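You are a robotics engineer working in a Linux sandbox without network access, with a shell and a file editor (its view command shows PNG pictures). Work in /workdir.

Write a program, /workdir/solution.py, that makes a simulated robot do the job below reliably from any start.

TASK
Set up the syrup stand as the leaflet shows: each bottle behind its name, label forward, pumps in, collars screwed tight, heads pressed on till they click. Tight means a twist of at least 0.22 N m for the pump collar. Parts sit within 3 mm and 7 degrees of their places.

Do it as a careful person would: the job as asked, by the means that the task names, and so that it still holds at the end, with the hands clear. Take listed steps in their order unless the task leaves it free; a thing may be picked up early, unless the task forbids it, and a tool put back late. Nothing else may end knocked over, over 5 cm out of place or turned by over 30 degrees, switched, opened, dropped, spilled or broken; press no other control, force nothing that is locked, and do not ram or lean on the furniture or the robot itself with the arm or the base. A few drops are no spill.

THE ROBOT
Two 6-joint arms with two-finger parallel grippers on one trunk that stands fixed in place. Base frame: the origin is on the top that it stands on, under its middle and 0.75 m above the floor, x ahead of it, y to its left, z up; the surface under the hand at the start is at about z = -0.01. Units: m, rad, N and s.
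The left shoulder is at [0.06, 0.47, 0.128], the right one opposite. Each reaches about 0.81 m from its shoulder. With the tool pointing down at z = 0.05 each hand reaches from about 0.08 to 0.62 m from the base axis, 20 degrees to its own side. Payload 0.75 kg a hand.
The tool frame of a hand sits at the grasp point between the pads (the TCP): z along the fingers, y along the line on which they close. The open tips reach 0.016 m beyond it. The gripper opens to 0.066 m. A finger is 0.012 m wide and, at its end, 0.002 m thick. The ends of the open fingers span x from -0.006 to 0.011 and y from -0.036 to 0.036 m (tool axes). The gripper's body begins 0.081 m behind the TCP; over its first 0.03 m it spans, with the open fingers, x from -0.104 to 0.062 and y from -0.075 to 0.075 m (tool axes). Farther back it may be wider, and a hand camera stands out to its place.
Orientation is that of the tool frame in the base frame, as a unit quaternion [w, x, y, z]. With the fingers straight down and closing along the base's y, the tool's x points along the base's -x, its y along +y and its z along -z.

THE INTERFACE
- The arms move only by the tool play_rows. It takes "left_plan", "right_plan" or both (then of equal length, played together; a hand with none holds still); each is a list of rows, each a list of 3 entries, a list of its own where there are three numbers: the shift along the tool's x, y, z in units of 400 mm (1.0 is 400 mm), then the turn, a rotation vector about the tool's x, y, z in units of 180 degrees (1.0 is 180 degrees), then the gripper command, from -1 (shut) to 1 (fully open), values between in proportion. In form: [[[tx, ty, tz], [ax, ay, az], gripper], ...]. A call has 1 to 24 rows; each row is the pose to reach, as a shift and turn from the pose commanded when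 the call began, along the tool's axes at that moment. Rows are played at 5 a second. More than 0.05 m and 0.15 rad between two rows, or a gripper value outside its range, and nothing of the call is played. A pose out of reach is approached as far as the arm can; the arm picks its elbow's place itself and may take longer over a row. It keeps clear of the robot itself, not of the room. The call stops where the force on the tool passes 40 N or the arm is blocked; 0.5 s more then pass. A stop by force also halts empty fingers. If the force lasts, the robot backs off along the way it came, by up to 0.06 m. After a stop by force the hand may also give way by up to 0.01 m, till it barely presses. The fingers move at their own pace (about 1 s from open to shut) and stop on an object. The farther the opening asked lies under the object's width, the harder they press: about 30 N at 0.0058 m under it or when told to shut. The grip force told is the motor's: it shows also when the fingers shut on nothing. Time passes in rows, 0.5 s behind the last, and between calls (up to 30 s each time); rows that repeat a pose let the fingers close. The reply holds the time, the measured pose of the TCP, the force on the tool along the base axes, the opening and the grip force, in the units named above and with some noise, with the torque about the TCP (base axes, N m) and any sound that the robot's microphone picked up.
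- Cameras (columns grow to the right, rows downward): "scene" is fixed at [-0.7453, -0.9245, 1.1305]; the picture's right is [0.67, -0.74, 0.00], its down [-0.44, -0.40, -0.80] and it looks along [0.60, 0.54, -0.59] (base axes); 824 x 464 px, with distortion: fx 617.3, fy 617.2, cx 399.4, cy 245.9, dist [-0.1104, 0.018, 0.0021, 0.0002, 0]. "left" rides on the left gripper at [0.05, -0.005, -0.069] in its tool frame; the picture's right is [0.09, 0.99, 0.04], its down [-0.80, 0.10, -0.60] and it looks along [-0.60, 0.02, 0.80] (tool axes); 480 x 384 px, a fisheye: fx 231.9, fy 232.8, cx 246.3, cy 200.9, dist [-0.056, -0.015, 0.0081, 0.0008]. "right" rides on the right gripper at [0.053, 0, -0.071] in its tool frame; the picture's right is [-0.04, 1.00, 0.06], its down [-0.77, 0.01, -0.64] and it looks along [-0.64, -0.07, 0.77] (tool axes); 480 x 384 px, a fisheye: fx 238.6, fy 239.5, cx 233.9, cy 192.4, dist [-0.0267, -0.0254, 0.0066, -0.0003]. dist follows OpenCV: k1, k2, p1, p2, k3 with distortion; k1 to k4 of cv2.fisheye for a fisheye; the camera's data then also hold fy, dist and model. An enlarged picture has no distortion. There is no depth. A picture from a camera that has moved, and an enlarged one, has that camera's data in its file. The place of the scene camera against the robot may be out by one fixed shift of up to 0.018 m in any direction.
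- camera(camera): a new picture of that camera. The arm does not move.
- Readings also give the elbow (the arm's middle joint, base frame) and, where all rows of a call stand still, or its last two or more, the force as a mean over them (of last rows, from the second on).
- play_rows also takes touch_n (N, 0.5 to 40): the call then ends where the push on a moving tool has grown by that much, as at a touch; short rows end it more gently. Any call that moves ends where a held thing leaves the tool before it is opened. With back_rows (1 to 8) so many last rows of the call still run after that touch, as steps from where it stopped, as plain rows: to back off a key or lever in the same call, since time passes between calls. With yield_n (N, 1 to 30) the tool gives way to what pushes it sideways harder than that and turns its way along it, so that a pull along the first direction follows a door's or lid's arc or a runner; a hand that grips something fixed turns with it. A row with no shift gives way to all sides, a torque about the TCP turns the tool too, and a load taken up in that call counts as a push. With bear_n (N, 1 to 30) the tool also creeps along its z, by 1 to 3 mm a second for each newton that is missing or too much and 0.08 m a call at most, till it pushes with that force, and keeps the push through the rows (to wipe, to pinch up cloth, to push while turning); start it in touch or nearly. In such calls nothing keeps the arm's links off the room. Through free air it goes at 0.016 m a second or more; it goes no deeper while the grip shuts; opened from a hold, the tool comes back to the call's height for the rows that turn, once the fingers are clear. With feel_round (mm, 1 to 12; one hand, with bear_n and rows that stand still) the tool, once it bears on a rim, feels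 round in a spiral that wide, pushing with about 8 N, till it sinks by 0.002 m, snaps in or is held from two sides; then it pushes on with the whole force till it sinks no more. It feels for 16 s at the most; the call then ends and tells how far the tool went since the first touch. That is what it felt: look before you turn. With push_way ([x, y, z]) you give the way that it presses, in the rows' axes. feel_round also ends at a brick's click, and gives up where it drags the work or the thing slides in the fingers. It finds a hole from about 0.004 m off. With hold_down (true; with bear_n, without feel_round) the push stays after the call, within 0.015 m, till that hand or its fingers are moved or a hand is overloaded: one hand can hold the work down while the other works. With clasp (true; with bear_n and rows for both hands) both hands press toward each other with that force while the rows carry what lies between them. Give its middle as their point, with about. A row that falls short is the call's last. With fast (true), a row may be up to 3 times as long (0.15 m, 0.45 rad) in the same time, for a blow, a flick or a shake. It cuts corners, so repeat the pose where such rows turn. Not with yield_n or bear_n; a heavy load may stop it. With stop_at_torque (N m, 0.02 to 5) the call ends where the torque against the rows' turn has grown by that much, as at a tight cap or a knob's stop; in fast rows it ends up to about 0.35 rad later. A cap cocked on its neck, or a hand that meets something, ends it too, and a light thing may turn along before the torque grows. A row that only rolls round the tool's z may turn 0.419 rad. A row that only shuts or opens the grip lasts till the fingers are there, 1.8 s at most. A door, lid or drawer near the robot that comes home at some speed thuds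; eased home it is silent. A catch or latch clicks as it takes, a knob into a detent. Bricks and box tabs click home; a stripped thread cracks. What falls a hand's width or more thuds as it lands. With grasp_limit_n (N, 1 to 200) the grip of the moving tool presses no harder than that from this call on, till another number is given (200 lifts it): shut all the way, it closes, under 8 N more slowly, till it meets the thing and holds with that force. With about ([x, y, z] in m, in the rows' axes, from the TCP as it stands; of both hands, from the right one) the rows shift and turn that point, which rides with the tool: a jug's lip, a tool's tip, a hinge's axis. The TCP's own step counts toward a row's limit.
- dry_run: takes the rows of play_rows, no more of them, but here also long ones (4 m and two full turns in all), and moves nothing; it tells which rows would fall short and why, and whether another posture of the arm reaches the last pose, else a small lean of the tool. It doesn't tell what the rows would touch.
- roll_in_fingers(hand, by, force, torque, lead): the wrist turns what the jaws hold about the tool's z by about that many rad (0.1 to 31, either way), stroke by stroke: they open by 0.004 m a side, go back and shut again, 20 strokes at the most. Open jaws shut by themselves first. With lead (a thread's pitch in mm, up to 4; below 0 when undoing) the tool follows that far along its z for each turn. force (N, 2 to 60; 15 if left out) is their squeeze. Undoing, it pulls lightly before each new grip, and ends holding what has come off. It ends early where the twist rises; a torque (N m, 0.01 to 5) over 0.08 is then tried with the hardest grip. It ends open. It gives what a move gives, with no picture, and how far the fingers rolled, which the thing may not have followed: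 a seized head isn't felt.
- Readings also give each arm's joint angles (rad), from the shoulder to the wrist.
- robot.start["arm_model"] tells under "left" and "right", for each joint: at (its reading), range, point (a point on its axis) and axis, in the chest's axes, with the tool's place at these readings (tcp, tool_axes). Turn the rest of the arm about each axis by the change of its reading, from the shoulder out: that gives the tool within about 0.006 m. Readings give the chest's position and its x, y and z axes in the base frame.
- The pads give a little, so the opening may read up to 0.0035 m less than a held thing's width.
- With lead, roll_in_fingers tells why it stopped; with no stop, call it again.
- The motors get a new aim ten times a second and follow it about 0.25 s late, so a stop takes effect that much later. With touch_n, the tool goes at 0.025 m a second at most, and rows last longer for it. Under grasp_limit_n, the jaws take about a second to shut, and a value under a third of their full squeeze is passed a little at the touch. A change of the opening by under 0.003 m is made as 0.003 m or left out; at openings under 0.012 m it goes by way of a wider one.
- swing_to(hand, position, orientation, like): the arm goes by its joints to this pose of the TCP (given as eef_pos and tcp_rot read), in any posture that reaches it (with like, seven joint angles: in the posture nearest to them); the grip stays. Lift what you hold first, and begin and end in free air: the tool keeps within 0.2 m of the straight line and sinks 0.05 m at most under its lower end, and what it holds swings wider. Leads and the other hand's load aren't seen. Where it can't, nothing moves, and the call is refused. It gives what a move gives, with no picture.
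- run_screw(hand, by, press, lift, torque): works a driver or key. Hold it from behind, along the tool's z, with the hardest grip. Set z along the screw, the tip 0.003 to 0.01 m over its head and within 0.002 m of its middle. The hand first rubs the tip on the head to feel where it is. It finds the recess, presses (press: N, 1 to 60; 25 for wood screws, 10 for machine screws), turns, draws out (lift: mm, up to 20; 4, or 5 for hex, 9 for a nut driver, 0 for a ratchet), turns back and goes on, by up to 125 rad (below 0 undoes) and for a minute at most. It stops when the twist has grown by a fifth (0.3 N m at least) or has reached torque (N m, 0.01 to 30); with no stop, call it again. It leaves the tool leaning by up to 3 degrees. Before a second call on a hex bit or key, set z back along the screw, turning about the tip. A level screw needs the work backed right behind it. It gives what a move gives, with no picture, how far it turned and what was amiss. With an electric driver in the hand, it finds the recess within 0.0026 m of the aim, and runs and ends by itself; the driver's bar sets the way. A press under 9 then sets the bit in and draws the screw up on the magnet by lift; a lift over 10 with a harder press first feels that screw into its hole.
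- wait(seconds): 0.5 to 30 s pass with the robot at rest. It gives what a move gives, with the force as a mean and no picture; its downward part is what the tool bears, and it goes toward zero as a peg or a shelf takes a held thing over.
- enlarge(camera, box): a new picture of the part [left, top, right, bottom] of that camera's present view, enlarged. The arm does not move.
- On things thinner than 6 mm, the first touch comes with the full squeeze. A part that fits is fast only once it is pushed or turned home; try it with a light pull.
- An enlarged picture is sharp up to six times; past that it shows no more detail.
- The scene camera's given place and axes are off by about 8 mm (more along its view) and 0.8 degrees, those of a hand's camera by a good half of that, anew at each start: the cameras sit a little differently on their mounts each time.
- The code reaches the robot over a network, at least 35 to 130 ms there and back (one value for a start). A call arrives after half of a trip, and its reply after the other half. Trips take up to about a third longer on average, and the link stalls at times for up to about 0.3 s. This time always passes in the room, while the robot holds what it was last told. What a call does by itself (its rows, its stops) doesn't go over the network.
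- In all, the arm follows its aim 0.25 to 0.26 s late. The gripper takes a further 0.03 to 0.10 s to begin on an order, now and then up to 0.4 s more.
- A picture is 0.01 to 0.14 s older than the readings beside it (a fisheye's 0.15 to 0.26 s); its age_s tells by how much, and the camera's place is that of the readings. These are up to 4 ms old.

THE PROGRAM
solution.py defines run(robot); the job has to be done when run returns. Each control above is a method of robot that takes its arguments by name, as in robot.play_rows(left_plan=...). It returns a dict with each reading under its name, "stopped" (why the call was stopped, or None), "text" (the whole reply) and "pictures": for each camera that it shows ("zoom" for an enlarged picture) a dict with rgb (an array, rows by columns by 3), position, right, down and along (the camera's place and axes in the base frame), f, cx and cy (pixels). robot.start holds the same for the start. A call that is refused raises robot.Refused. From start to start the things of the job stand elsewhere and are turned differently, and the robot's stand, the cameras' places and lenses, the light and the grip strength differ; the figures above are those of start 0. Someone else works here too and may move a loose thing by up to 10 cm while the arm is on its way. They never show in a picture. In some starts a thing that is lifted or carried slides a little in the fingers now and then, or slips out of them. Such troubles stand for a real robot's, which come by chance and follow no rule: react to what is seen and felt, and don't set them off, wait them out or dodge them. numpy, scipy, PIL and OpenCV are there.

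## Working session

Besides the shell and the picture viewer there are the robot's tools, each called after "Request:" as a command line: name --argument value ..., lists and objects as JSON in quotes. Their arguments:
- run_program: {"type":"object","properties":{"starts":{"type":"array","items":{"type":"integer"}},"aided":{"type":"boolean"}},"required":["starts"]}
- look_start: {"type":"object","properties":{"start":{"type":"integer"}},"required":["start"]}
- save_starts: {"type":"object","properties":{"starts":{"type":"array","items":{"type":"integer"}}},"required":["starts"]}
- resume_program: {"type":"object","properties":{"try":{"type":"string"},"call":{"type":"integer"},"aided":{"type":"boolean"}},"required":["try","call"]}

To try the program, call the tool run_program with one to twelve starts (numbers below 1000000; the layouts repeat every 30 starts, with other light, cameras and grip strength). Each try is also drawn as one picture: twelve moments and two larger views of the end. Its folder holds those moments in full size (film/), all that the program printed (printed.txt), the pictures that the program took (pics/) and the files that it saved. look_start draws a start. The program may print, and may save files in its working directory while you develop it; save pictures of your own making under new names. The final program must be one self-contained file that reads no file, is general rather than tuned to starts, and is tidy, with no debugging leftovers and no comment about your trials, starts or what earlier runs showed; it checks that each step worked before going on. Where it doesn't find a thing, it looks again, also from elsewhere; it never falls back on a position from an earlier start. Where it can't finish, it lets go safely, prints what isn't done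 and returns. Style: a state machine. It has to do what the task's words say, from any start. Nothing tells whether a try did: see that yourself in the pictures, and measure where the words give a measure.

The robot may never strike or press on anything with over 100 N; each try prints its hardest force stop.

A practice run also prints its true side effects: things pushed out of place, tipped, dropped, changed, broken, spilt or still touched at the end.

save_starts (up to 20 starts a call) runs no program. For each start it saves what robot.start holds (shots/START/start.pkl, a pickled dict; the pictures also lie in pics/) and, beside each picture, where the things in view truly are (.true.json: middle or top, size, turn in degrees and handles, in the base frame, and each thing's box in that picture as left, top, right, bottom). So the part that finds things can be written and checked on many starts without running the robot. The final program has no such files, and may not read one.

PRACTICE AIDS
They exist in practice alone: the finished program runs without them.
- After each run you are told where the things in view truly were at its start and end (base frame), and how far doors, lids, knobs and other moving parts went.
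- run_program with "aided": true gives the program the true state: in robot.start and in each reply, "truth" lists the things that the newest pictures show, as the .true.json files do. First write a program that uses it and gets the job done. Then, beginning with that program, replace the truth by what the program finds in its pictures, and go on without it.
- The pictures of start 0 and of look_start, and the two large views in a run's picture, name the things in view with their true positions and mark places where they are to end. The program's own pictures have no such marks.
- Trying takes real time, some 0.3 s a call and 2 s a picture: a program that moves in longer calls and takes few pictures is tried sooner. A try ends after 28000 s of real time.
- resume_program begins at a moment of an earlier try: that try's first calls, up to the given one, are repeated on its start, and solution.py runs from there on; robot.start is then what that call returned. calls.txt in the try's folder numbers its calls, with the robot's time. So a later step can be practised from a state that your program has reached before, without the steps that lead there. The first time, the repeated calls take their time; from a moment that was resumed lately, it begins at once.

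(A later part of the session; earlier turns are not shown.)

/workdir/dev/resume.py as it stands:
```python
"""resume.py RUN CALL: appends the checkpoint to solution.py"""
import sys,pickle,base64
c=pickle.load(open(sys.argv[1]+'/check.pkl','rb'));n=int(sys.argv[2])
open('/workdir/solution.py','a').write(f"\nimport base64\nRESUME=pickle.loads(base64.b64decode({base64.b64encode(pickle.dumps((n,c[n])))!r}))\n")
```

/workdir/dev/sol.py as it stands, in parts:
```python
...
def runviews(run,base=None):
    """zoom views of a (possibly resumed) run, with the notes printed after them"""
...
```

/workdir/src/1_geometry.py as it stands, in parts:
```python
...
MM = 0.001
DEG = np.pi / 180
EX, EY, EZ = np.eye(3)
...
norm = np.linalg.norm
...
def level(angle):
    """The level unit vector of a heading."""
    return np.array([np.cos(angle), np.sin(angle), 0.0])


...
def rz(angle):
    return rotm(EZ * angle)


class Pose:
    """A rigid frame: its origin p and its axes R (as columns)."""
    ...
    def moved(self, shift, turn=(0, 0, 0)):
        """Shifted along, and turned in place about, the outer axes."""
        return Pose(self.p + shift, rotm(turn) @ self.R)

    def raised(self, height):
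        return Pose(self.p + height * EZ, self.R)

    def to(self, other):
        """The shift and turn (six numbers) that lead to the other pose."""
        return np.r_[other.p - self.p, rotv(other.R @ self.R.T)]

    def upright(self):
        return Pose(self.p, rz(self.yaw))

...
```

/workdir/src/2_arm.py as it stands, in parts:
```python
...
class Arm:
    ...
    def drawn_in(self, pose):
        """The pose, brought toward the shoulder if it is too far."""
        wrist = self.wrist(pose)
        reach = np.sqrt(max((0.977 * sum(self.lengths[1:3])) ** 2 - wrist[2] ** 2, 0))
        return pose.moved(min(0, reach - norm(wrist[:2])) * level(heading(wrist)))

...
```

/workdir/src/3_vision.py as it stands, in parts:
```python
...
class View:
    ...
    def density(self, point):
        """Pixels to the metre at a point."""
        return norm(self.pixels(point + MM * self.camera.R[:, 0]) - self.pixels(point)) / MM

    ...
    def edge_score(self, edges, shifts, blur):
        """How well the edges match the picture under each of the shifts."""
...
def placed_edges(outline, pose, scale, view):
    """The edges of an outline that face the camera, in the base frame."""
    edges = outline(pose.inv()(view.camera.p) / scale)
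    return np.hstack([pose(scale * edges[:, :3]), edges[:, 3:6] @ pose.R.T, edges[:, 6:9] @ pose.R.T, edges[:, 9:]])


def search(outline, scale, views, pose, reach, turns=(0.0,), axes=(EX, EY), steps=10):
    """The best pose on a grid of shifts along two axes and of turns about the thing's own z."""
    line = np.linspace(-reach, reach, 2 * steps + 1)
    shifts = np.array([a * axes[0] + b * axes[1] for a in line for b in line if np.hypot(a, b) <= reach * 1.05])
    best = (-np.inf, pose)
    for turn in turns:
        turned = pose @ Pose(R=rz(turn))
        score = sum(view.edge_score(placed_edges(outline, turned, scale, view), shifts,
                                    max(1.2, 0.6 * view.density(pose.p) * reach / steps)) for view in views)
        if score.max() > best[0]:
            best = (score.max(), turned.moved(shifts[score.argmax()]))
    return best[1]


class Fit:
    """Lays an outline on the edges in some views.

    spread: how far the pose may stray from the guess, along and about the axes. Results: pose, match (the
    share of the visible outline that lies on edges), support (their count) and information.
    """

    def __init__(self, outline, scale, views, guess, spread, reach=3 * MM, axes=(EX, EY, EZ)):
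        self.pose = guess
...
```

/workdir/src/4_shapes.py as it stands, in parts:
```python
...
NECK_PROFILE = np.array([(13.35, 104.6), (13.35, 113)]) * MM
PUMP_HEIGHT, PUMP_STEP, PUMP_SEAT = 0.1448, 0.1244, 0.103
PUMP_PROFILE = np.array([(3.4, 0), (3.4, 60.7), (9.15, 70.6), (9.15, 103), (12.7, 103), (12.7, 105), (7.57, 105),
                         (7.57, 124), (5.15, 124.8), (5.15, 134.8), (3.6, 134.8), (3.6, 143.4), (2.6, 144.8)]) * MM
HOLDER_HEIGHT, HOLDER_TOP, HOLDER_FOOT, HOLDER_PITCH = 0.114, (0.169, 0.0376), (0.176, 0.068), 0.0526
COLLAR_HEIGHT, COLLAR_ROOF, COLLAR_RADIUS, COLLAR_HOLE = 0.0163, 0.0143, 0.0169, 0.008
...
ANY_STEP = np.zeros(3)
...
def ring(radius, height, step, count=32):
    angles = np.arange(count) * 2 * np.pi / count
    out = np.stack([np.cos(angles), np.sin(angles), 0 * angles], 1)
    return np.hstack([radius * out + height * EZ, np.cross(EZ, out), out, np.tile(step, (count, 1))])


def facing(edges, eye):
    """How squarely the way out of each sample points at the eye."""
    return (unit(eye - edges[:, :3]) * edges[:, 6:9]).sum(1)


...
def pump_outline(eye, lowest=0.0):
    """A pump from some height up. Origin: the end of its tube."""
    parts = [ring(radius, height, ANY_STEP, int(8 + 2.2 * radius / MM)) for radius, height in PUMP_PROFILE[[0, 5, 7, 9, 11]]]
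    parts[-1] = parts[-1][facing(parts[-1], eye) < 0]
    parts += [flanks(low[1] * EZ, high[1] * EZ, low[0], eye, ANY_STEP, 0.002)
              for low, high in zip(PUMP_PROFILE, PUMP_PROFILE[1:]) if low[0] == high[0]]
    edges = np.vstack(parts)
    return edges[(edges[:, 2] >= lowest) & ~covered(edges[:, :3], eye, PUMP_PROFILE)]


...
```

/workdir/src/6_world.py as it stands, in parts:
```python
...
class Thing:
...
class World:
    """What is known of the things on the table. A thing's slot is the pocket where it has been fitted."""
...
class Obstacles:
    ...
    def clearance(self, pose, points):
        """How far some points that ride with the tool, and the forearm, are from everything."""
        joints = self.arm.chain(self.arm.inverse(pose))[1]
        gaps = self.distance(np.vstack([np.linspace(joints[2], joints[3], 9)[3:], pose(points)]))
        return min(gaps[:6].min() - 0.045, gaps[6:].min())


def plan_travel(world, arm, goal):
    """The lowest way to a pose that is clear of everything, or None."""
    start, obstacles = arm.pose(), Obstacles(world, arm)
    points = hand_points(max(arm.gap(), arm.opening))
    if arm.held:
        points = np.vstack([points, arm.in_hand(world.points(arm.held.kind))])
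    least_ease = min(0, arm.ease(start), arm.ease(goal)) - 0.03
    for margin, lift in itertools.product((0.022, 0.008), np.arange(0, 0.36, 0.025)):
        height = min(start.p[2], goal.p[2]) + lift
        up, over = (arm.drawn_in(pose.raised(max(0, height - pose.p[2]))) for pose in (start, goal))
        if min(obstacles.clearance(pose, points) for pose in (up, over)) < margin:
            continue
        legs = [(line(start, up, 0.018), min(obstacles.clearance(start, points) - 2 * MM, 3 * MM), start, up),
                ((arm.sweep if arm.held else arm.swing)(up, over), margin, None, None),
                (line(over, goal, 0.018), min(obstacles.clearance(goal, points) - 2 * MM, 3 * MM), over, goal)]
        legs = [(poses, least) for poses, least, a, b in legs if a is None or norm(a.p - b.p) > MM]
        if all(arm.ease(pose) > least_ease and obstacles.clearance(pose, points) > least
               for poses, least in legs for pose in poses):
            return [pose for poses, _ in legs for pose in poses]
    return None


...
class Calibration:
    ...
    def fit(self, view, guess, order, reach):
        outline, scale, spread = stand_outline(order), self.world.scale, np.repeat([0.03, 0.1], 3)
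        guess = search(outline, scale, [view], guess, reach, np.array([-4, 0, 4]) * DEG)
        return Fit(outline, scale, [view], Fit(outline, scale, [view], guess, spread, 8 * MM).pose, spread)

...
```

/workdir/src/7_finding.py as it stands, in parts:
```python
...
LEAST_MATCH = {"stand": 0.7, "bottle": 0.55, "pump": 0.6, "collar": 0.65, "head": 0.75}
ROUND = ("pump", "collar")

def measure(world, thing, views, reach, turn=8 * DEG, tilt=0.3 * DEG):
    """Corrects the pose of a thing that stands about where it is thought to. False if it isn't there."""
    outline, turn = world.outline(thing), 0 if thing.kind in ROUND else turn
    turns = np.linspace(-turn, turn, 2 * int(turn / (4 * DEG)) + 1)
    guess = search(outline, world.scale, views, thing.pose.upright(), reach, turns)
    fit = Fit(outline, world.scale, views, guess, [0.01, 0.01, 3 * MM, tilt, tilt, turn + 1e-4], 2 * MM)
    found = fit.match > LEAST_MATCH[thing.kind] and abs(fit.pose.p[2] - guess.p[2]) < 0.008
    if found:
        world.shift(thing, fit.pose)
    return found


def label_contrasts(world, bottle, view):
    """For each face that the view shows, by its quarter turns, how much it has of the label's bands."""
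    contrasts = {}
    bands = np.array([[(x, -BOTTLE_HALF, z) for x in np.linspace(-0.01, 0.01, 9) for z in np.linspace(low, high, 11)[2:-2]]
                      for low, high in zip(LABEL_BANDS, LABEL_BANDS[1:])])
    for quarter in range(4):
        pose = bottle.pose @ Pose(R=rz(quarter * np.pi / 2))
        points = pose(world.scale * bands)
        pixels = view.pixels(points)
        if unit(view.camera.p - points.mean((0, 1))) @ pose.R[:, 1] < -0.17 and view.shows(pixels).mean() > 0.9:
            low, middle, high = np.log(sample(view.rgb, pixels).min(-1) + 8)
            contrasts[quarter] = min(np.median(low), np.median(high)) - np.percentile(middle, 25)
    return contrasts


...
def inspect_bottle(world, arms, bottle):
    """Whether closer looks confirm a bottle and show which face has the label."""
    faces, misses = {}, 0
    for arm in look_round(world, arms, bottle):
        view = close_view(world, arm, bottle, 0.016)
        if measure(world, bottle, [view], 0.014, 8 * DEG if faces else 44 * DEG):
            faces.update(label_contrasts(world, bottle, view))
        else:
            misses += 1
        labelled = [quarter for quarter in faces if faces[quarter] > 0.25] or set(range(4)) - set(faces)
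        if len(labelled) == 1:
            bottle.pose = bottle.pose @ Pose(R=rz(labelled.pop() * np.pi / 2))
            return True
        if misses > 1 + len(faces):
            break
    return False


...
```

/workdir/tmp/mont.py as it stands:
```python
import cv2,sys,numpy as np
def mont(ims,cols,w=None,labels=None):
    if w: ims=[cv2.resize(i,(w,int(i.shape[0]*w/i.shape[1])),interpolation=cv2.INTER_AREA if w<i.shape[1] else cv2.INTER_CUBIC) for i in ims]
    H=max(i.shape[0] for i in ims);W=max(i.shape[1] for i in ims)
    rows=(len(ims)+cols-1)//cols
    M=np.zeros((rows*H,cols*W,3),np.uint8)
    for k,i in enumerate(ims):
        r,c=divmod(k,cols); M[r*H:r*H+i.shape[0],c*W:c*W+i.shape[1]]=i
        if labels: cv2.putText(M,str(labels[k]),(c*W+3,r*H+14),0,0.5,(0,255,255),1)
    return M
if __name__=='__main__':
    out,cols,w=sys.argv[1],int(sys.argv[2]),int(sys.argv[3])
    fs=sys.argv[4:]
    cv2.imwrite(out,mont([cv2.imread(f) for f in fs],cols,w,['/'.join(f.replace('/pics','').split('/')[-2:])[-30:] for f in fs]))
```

```bash
cd /workdir && python3 - <<'E'
s=open('src/4_shapes.py').read()
a=s.index("PUMP_PROFILE = ");b=s.index("HOLDER_HEIGHT, ")
s=s[:a]+'''PUMP_PROFILE = np.array([(3.4, 0), (3.4, 60.7), (9.15, 70.6), (9.15, 103), (12.7, 103), (12.7, 105), (7.6, 105), (7.6, 124),
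                         (6.1, 125.5), (5.2, 125.5), (5.2, 134.9), (3.6, 134.9), (3.6, 143.4), (2.5, 144.6)]) * MM
'''+s[b:]
s=s.replace("PUMP_HEIGHT, PUMP_STEP, PUMP_SEAT = 0.1448, 0.1244, 0.103","PUMP_HEIGHT, PUMP_STEP, PUMP_SEAT = 0.1446, 0.1255, 0.103")
s=s.replace('''    parts = [ring(radius, height, ANY_STEP, int(8 + 2.2 * radius / MM)) for radius, height in PUMP_PROFILE[[0, 5, 7, 9, 11]]]
    parts[-1] = parts[-1][facing(parts[-1], eye) < 0]
''','''    parts = [ring(radius, height, ANY_STEP, int(6 + 2.2 * radius / MM)) for radius, height in PUMP_PROFILE[np.r_[0, 5:14]]]
''')
open('src/4_shapes.py','w').write(s)
s=open('src/3_vision.py').read()
a=s.index("def search(");b=s.index("class Fit:")
s=s[:a]+'''def search(outline, scale, view, poses, reach, count=1, axes=(EX, EY), steps=10):
    """The poses that match best, each unlike the others, of some poses under a grid of shifts along two axes."""
    line = np.linspace(-reach, reach, 2 * steps + 1)
    shifts = np.array([a * axes[0] + b * axes[1] for a in line for b in line if np.hypot(a, b) <= reach * 1.05])
    blur = max(1.2, 0.6 * view.density(placed_edges(outline, poses[0], scale, view)[:, :3].mean(0)) * reach / steps)
    scores = np.array([view.edge_score(placed_edges(outline, pose, scale, view), shifts, blur) for pose in poses])
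    found = []
    for _ in range(count):
        pose, shift = np.unravel_index(scores.argmax(), scores.shape)
        found.append(poses[pose].moved(shifts[shift]))
        scores[:, norm(shifts - shifts[shift], axis=1) < 1.5 * reach / steps] = -np.inf
    return found


'''+s[b:]
open('src/3_vision.py','w').write(s)
s=open('src/6_world.py').read()
s=s.replace("guess = search(outline, scale, [view], guess, reach, np.array([-4, 0, 4]) * DEG)","guess, = search(outline, scale, view, guess.turned(np.array([-4, 0, 4]) * DEG), reach)")
a=s.index("    for margin, lift in itertools.product((0.022, 0.008)");b=s.index("        if min(obstacles.clearance(pose, points) for pose in (up, over))")
s=s[:a]+'''    detours = [np.zeros(3)] + [length * level(angle) for length in (0.03, 0.06) for angle in np.arange(8) * np.pi / 4]
    for detour, margin, lift in itertools.product(detours, (0.022, 0.008), np.arange(0, 0.36, 0.025)):
        height = min(start.p[2], goal.p[2]) + lift
        up, over = (arm.drawn_in(pose.moved(detour).raised(max(0, height - pose.p[2]))) for pose in (start, goal))
'''+s[b:]
open('src/6_world.py','w').write(s)
s=open('src/1_geometry.py').read()
s=s.replace('''    def to(self, other):
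''','''    def turned(self, angles):
        """A list of this pose, turned about its own z by each of the angles."""
        return [self @ Pose(R=rz(angle)) for angle in angles]

    def to(self, other):
''')
open('src/1_geometry.py','w').write(s)
s=open('src/7_finding.py').read()
a=s.index("def measure(");b=s.index("def label_contrasts")
s=s[:a]+'''def measure(world, thing, view, reach, turn=8 * DEG, tilt=0.3 * DEG):
    """Corrects the pose of a thing that stands about where it is thought to. False if it isn't there."""
    outline, turn = world.outline(thing), 0 if thing.kind in ROUND else turn
    poses = thing.pose.upright().turned(np.linspace(-turn, turn, 2 * int(turn / (4 * DEG)) + 1))
    fit = max((Fit(outline, world.scale, [view], guess, [0.01, 0.01, 3 * MM, tilt, tilt, turn + 1e-4], 1.5 * MM)
               for guess in search(outline, world.scale, view, poses, reach, 3, steps=14)), key=lambda fit: fit.match)
    found = fit.match > LEAST_MATCH[thing.kind] and abs(fit.pose.p[2] - thing.pose.p[2]) < 0.008
    if found:
        world.shift(thing, fit.pose)
    return found


'''+s[b:]
open('src/7_finding.py','w').write(s)
import re
for f in ('src/7_finding.py','src/8_handling.py','dev/exp10.py'):
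    s=open(f).read()
    s=re.sub(r'\[(close_view\([^\]]*\))\]',r'\1',s).replace("measure(world, bottle, [view],","measure(world, bottle, view,")
    open(f,'w').write(s)
E
cat > tmp/p1.py <<'E'
import sys,time; sys.path.insert(0,'dev')
import sol
from sol import *
V,c=runviews('runs/022_start0');V2,_=runviews('runs/023_start0','runs/022_start0');k=c['scale']
w=World();w.scale=k;rng=np.random.default_rng(0)
for v,p in ((V[104],(350.55,-119.29,14.53)),(V2[15],(350.55,-119.29,14.53)),(V[144],(368.67,-44.36,14.87)),(V[65],(420.3,-379.42,3.9))):
    R=[];t0=time.time()
    for i in range(10):
        t=Thing('pump',Pose(np.array(p)*MM+rng.uniform(-1,1,3)*[.005,.005,.003]));ok=measure(w,t,v,.01,tilt=DEG)
        R.append(np.r_[ok,Fit(seated_pump_outline,k,[v],t.pose,[1e-5]*6,MM).match,t.pose(.135*EZ)*1e3])
    print(np.mean(R,0),np.ptp(R,axis=0),(time.time()-t0)/10)
E
python3 tmp/p1.py
```

```text
[   1.      0.75  350.24 -119.87  149.39] [0.   0.01 0.   0.02 0.03] 0.14698538780212403
[   1.      0.81  350.84 -118.79  150.19] [0.   0.01 0.01 0.12 0.27] 0.14041671752929688
[  1.     0.87 367.34 -44.78 149.92] [0.   0.01 0.01 0.   0.02] 0.13927297592163085
[   1.      0.83  419.87 -379.17  138.75] [0.   0.   0.02 0.   0.02] 0.13244764804840087
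```

```bash
cd /workdir && ./mk dev/hooks.py dev/exp10.py && python3 dev/resume.py runs/022_start0 318
```

```text
1750 solution.py
```

Request:
resume_program --try "022_start0" --call 318 --aided true

```text
start 0: the program ran to its end; ended at 811 s after 202 calls; force stops 0; side effects: the hand isn't clear of sy pump1; picture: runs/024_start0/film.png
truly, at the start (base frame, m): vanilla syrup bottle middle [0.169, 0.133, 0.046], turned -138.0 degrees; syrup pump middle [0.334, -0.319, 0.071], turned -47.0 degrees; cherry syrup bottle middle [0.423, 0.297, 0.046], turned 12.0 degrees; syrup pump middle [0.376, -0.348, 0.071], turned 18.0 degrees; mint syrup bottle middle [0.455, 0.148, 0.046], turned -90.0 degrees; syrup pump middle [0.417, -0.377, 0.071], turned -29.0 degrees; pump collar middle [0.313, 0.175, -0.002], turned -119.0 degrees; pump head middle [0.271, -0.2, 0.0], turned 152.0 degrees; pump collar middle [0.248, 0.109, -0.002], turned -18.0 degrees; pump head middle [0.188, -0.111, 0.0], turned -100.0 degrees; pump collar middle [0.236, 0.015, -0.002], turned -126.0 degrees; pump head middle [0.152, -0.163, 0.0], turned -98.0 degrees; pump holder middle [0.376, -0.348, 0.046], turned -35.0 degrees; syrup stand middle [0.357, -0.042, 0.005], turned -102.0 degrees; syrup stand leaflet middle [0.562, -0.066, 0.123], turned -100.0 degrees; wooden hopper lid middle [0.377, 0.405, 0.0], turned -111.0 degrees
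truly, at the end (base frame, m): vanilla syrup bottle middle [0.389, -0.004, 0.056], turned -112.0 degrees; syrup pump middle [0.333, -0.319, 0.071], turned -48.0 degrees; cherry syrup bottle middle [0.361, -0.076, 0.056], turned -112.0 degrees; syrup pump middle [0.361, -0.076, 0.082], turned -155.0 degrees; mint syrup bottle middle [0.334, -0.156, 0.062], turned -112.0 degrees; syrup pump middle [0.335, -0.163, 0.088], turned -105.0 degrees; pump collar middle [0.313, 0.175, -0.002], turned -119.0 degrees; pump head middle [0.271, -0.2, 0.0], turned 152.0 degrees; pump collar middle [0.248, 0.109, -0.002], turned -18.0 degrees; pump head middle [0.188, -0.111, 0.0], turned -100.0 degrees; pump collar middle [0.335, -0.169, 0.114], turned -18.0 degrees; pump head middle [0.152, -0.163, 0.0], turned -98.0 degrees; syrup stand middle [0.353, -0.072, 0.005], turned -112.0 degrees; syrup stand leaflet middle [0.562, -0.066, 0.123], turned -100.0 degrees; pump holder middle [0.374, -0.348, 0.046], turned -35.0 degrees; copper grounds spout middle [0.296, 0.534, 0.009], turned -136.0 degrees
```

```bash
cd /workdir && wc -l runs/024_start0/out.txt; cat runs/024_start0/out.txt | ./sq 150 | tail -n +7 | head -70
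```

```text
151 runs/024_start0/out.txt
[16] measure pump True .34 49 d [1.08 2.05 -1.21 -1.34 -.08 -.] at [351.63 -117.24 13.32] -102.5 ([.349, -.118, .082], -98.0, [.012, .153])
[16] gap .0322 30.2
[17] hold collar .94 50 d [-.01 -.01 . -.04 -.03 .] pinch [3.73 .17 10.3] ([.35, -.132, .199], 147.0, [.189, .209])
[19] n -3.5 0 off [.7 . -1.1 .4 -.2 .1] z 176.1 F [5 6 1]
[20] n -6.0 .0 off [.6 .7 -28.1 .5 -.3 .] z 168.6 F [6 7 2]
[21] n -6.0 .0 off [.3 -.1 -21.5 .2 -.3 -.1] z 162.0 F [4 6 2]
[22] n -6.0 .0 off [.6 .2 -13.9 .2 -.3 -.2] z 154.4 F [4 5 3]
[23] n -6.0 .0 off [.3 -.1 -7.8 -. -.1 -.] z 148.3 F [1 2 2]
[24] n -6.0 .0 off [.2 .1 -2.1 -.2 . -.1] z 142.6 F [1 2 2]
[25] n -2.1 .0 off [.2 -.2 -.8 -.3 .1 -.1] z 141.3 F [0 2 3]
[26] n -4.0 .0 off [-.1 -.5 -7.6 -.4 .2 -.2] z 139.1 F [1 2 2]
[27] n -4.0 .0 off [.2 -.1 -4.9 -.4 .2 -.2] z 136.4 F [2 2 3]
[28] n -4.0 .0 off [.2 . -2.5 -.4 .2 -.3] z 134.0 F [1 1 2]
[29] n -2.5 .0 off [.4 .2 -2. -.4 .1 -.3] z 133.5 F [0 2 3]
[30] n -2.0 1.0 off [.4 .2 -1.7 -.4 .2 -.3] z 133.2 F [1 2 3]
[31] n -2.0 2.0 off [.2 -.1 -1. -.5 .2 -.3] z 132.5 F [1 0 3]
[32] n -2.0 .0 off [.4 .2 .1 -.3 .1 -.3] z 131.4 F [-2 -2 0]
[33] n -4.0 .0 off [.1 . -12.5 -.4 .2 -.3] z 129.1 F [0 2 2]
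[34] n -4.0 .0 off [-.2 .1 -11.1 -.4 .2 -.3] z 127.7 F [1 2 2]
[35] n -4.0 .0 off [. -. -9.5 -.5 .2 -.3] z 126.1 F [0 0 2]
[36] n -4.0 .0 off [-.2 .1 -8. -.4 .2 -.2] z 124.6 F [1 1 3]
[37] n -4.0 .0 off [-. -.7 -7.7 -.6 .3 -.4] z 124.3 F [0 2 5]
[38] n -4.0 2.0 off [.1 -1.1 -7.5 -.6 .4 -.5] z 124.1 F [1 3 11]
[39] n -4.0 4.0 off [.2 -1.1 -7.5 -.6 .3 -.5] z 124.1 F [-1 0 11]
[39] CHECKPOINT 357 collar on 2 543.3
[39] strokes 0 220 -110
[46] n -4.0 .0 off [.2 1.3 -17.8 . -.1 .2] z 136.7 F [1 2 3]
[47] n -4.0 .0 off [-. .8 -15.5 -.1 -. .2] z 134.5 F [1 0 3]
[48] n -4.0 .0 off [-.1 .8 -10.8 -.3 .1 -.] z 129.8 F [-1 -2 1]
[49] n -4.0 .0 off [.4 .1 -6.2 -.4 .4 -.1] z 125.2 F [-1 -1 0]
[50] n -4.0 .0 off [.1 -.2 -3.9 -.5 .4 .3] z 122.9 F [0 0 1]
[51] n -3.9 .0 off [.4 -.2 -.5 -.5 .4 -.] z 119.5 F [0 0 3]
[53] gap .0325 13.7 [-.05 .09 -.02] ([.349, -.117, .116], 146.0, [.108, .124])
[54] turn 120.0 off [.1 1.1 .5 -. .1 -.6] T [. -.17 .05] F [-3. -3. -1.] (117.0, [.108, .124])
[55] turn 90.0 off [.3 .8 .5 -.1 -. -.6] T [-.02 -.12 .03] F [-4. -5. .] (87.0, [.108, .123])
[56] turn 60.0 off [.6 .5 .4 . -.1 -.6] T [.15 . .02] F [-4. -6. -.] (57.0, [.107, .123])
[57] turn 30.0 off [.8 .1 .4 . -.1 -.4] T [.1 .01 .07] F [-1. -1. -1.] (27.0, [.107, .123])
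[58] turn .0 off [-.1 -.9 .4 .1 .1 -.6] T [.13 -.05 .06] F [5. 5. 2.] (-3.0, [.107, .123])
[59] turn -30.0 off [.1 -1. .3 -.1 -.1 -.4] T [.16 -.06 .] F [4. 5. 3.] (-34.0, [.107, .123])
[63] n .0 0 off [-.3 .1 1.5 .1 .2 -.1] z 116.0 F [2 3 0]
[65] gap .0325 14.5 [-.19 .01 .01] ([.35, -.117, .115], -34.0, [.107, .123])
[66] turn 120.0 off [.1 .3 1.6 -. -. -.4] T [.22 -.15 .04] F [-3. -4. -.] (-63.0, [.107, .122])
[67] turn 90.0 off [. .2 1.5 .2 -.1 -.6] T [.15 -.09 .04] F [-4. -5. .] (-93.0, [.106, .122])
[68] turn 60.0 off [.2 .3 .7 -. -.2 -.4] T [-.11 -.05 .03] F [-2. -3. -.] (-124.0, [.107, .123])
[69] turn 30.0 off [.3 -.1 .5 -.1 -.2 -.6] T [. .03 .08] F [4. 4. 1.] (-153.0, [.107, .122])
[70] turn .0 off [.6 -.6 1.2 . -.1 -.3] T [.05 .14 .03] F [7. 6. 2.] (176.0, [.106, .122])
[71] turn -30.0 off [-.3 -.7 1.2 -.1 -.2 .] T [.08 .12 .] F [6. 7. 1.] (146.0, [.105, .121])
[76] gap .0325 13.3 [-.12 .02 .02] ([.349, -.117, .113], 146.0, [.105, .121])
[77] turn 120.0 off [.6 .2 .4 -.1 .1 -.7] T [.15 -.04 .05] F [-4. -6. -1.] (117.0, [.105, .121])
[78] turn 90.0 off [.5 .7 .6 -.3 -.1 -.6] T [. -.16 .06] F [-4. -6. 1.] (86.0, [.105, .121])
[79] turn 60.0 off [.2 .2 .4 . -.2 -.6] T [.16 -.08 .04] F [-3. -4. .] (57.0, [.105, .121])
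[80] turn 30.0 off [-. -.2 .6 -.1 -.1 -.4] T [.03 .17 .04] F [6. 6. 4.] (26.0, [.104, .12])
[81] turn .0 off [-. .1 .6 -.2 . -.4] T [.02 .14 .06] F [5. 6. 3.] (-4.0, [.104, .12])
[82] turn -30.0 off [-.4 . .5 -. -.2 -.2] T [.04 .12 .03] F [5. 5. 3.] (-34.0, [.104, .12])
[86] n .0 0 off [.2 -.7 1.2 -.1 . -.2] z 113.3 F [2 2 1]
[87] n .0 0 off [.2 -.7 1.2 -.1 . -.2] z 113.3 F [1 1 0]
[88] n .0 0 off [1.1 1.1 1.1 .4 -.2 .] z 113.4 F [-2 -2 -2]
[89] n .0 0 off [.2 .6 1.3 .1 -.2 .] z 113.2 F [-1 1 -1]
[90] n .0 0 off [-.4 -.2 1.2 -.1 . .] z 113.3 F [1 1 0]
[92] gap .0325 13.6 [. -.1 .03] ([.349, -.117, .112], -34.0, [.104, .12])
[93] turn 120.0 off [.1 .5 1.3 -.1 -.1 -.] T [.18 -.11 .05] F [-5. -4. -.] (-63.0, [.104, .119])
[94] turn 90.0 off [.3 .9 .9 .2 -.1 -.2] T [.2 -.12 .05] F [-4. -4. -1.] (-93.0, [.104, .119])
[95] turn 60.0 off [.2 .5 1.1 -.1 -.1 .2] T [-.05 .11 .05] F [-2. -3. 1.] (-124.0, [.103, .119])
[96] turn 30.0 off [.5 .2 1. .1 -.1 -.2] T [-.04 .15 .01] F [2. 2. 1.] (-153.0, [.103, .119])
[97] turn .0 off [.2 -.4 .9 -. -. .1] T [.03 .16 .02] F [5. 6. 1.] (176.0, [.103, .119])
[98] turn -30.0 off [-. -.7 .9 -.1 -.1 .2] T [.05 .07 .05] F [5. 7. 2.] (146.0, [.103, .119])
[102] n .0 0 off [.7 . .5 . -.2 .2] z 112.5 F [0 0 -1]
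[103] n .0 0 off [-.8 -.6 .5 -.2 .2 .2] z 112.5 F [3 4 1]
[104] n .0 0 off [.3 -. .2 . -.2 .1] z 112.7 F [-1 -1 -1]
[106] gap .0325 12.8 [-.09 -.02 -.02] ([.349, -.118, .11], 146.0, [.103, .118])
```

```bash
cd /workdir && grep -v '  n ' runs/024_start0/out.txt | ./sq 150 | awk -F'[][]' '$2>106' | awk 'NR<=22 || /gap|TEXT|meas/'; F=($(ls runs/024_start0/pics/*zoom.png | tail -17)); python3 tmp/mont.py tmp/a.png 4 320 ${F[3]} ${F[5]} ${F[8]} ${F[10]} ${F[11]} ${F[12]} ${F[15]} ${F[16]}
```

```text
[107] turn 120.0 off [.2 .2 .2 .1 -.1 .1] T [-.06 .14 .04] F [. -1. -.] (116.0, [.102, .118])
[108] turn 90.0 off [.2 .4 .2 . -. -.5] T [. -.03 .04] F [-4. -4. 1.] (87.0, [.102, .118])
[109] turn 60.0 off [.5 .3 .1 -.1 -.1 -.3] T [.11 -.02 .04] F [-4. -5. .] (57.0, [.102, .118])
[110] turn 30.0 off [.4 -. .2 -. -.1 -.2] T [.05 .11 .02] F [2. 3. 2.] (27.0, [.102, .118])
[111] turn .0 off [.1 .4 .4 -.1 . -.2] T [-.06 .18 .07] F [6. 6. 3.] (-3.0, [.101, .117])
[112] turn -30.0 off [-.3 .3 .7 -.1 .1 -1.3] T [-.08 -.04 .19] F [6. 7. 2.] (-13.0, [.101, .117])
[123] gap .0316 13.2 [-.02 -.09 .03] ([.349, -.117, .109], -13.0, [.101, .117])
[124] turn 120.0 off [2.9 -2.5 -.4 . .2 -1.4] T [.07 .01 .19] F [-2. -3. -1.] (-16.0, [.101, .118])
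[125] turn 90.0 off [2.4 -3.9 -1.8 -.4 .2 -1.8] T [.18 -.19 .19] F [-3. -2. -.] (-15.0, [.101, .119])
[126] TEXT play_rows stopped in row 4 (right hand): the held thing left the tool; the commanded pose is now the measured one ['stopped in row 4 (right
[127] turn 60.0 off [-6.6 -3.8 -3.1 -1.4 1.4 -1.] T [.05 -.15 .02] F [1. . -1.] (-13.0, [.101, .122])
[128] turn 30.0 off [-7.5 -1.4 -3.9 -1.1 1.2 .3] T [.05 .01 .05] F [8. 6. 5.] (-13.0, [.101, .123])
[129] turn .0 off [-9.2 .7 -4.4 -.8 1.1 .6] T [-.16 .05 -.01] F [10. 10. 4.] (-13.0, [.101, .124])
[130] turn -30.0 off [-6. 1.2 -3.9 -.5 .7 .5] T [-.11 .13 .02] F [7. 6. 5.] (-13.0, [.1, .125])
[141] gap .0 22.1 [-.06 .05 .01] ([.351, -.15, .114], -16.0, [.101, .127])
[142] turn 120.0 off [-1. 5.2 1.3 1.1 -.1 -.3] T [.01 -.08 .] F [-5. -2. 1.] (-16.0, [.101, .127])
[143] turn 90.0 off [-2.7 7.6 1.1 1.2 -. .] T [-.03 -.04 .03] F [-3. -3. .] (-16.0, [.102, .126])
[144] turn 60.0 off [-4.1 7.9 1.1 1. .1 .2] T [-.09 . .02] F [-2. -2. 1.] (-16.0, [.102, .126])
[145] turn 30.0 off [-5.5 7.8 1.4 .9 . .1] T [-.17 .03 .06] F [3. 4. 3.] (-16.0, [.102, .125])
[146] turn .0 off [-10.4 11.1 1.8 .9 .3 .8] T [.05 .02 .01] F [8. 8. 2.] (-16.0, [.102, .124])
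[147] turn -30.0 off [-6.5 11.1 3. 1.3 .1 .8] T [-.08 .13 .02] F [7. 7. 3.] (-16.0, [.102, .126])
[158] gap .0 6.5 [.08 -.08 .01] ([.351, -.157, .114], -19.0, [.101, .128])
[175] gap .0 .1 [.1 -.07 .] ([.336, -.156, .113], -15.0, [.102, .124])
[192] gap .0003 .1 [-.01 .04 -.02] ([.344, -.166, .114], -19.0, [.101, .127])
[202] measure collar False .07 5 d [3.95 -3.58 . -. -. .] at [355.21 -122.76 110.23] .0 ([.335, -.169, .114], -18.0, [.101, .127])
```

View /workdir/tmp/a.png

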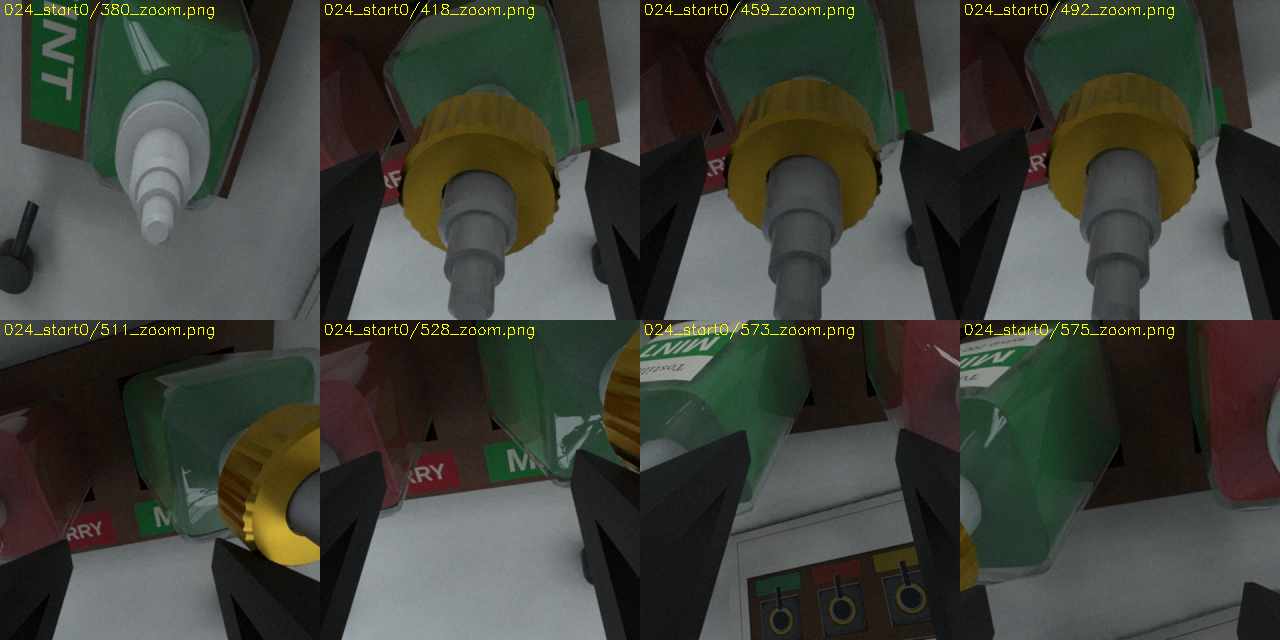

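```bash
cd /workdir && ls && wc -l src/*.py dev/*.py && cat mk
```

```text
__pycache__
dev
mk
pics
runs
shots
solution.py
sq
src
start0
tmp
   121 src/1_geometry.py
   277 src/2_arm.py
   239 src/3_vision.py
   228 src/4_shapes.py
    63 src/5_spotting.py
   313 src/6_world.py
   125 src/7_finding.py
   236 src/8_handling.py
    32 dev/exp1.py
    63 dev/exp10.py
    29 dev/exp2.py
    87 dev/exp3.py
    89 dev/exp4.py
    16 dev/exp5.py
    21 dev/exp6.py
    35 dev/exp7.py
    22 dev/exp8.py
    20 dev/exp9.py
    28 dev/exp_base.py
    85 dev/hooks.py
    70 dev/kin.py
    25 dev/layouts.py
    16 dev/mock.py
    51 dev/off.py
    32 dev/refine.py
     4 dev/resume.py
    48 dev/sol.py
    98 dev/study1.py
    40 dev/study2.py
    25 dev/study3.py
    15 dev/study4.py
    24 dev/study5.py
  2577 total
#!/bin/bash
# ./mk [dev files...]
cd /workdir; cat src/[0-9]*.py "$@" > solution.py; python3 -m py_compile solution.py && wc -l solution.py
```

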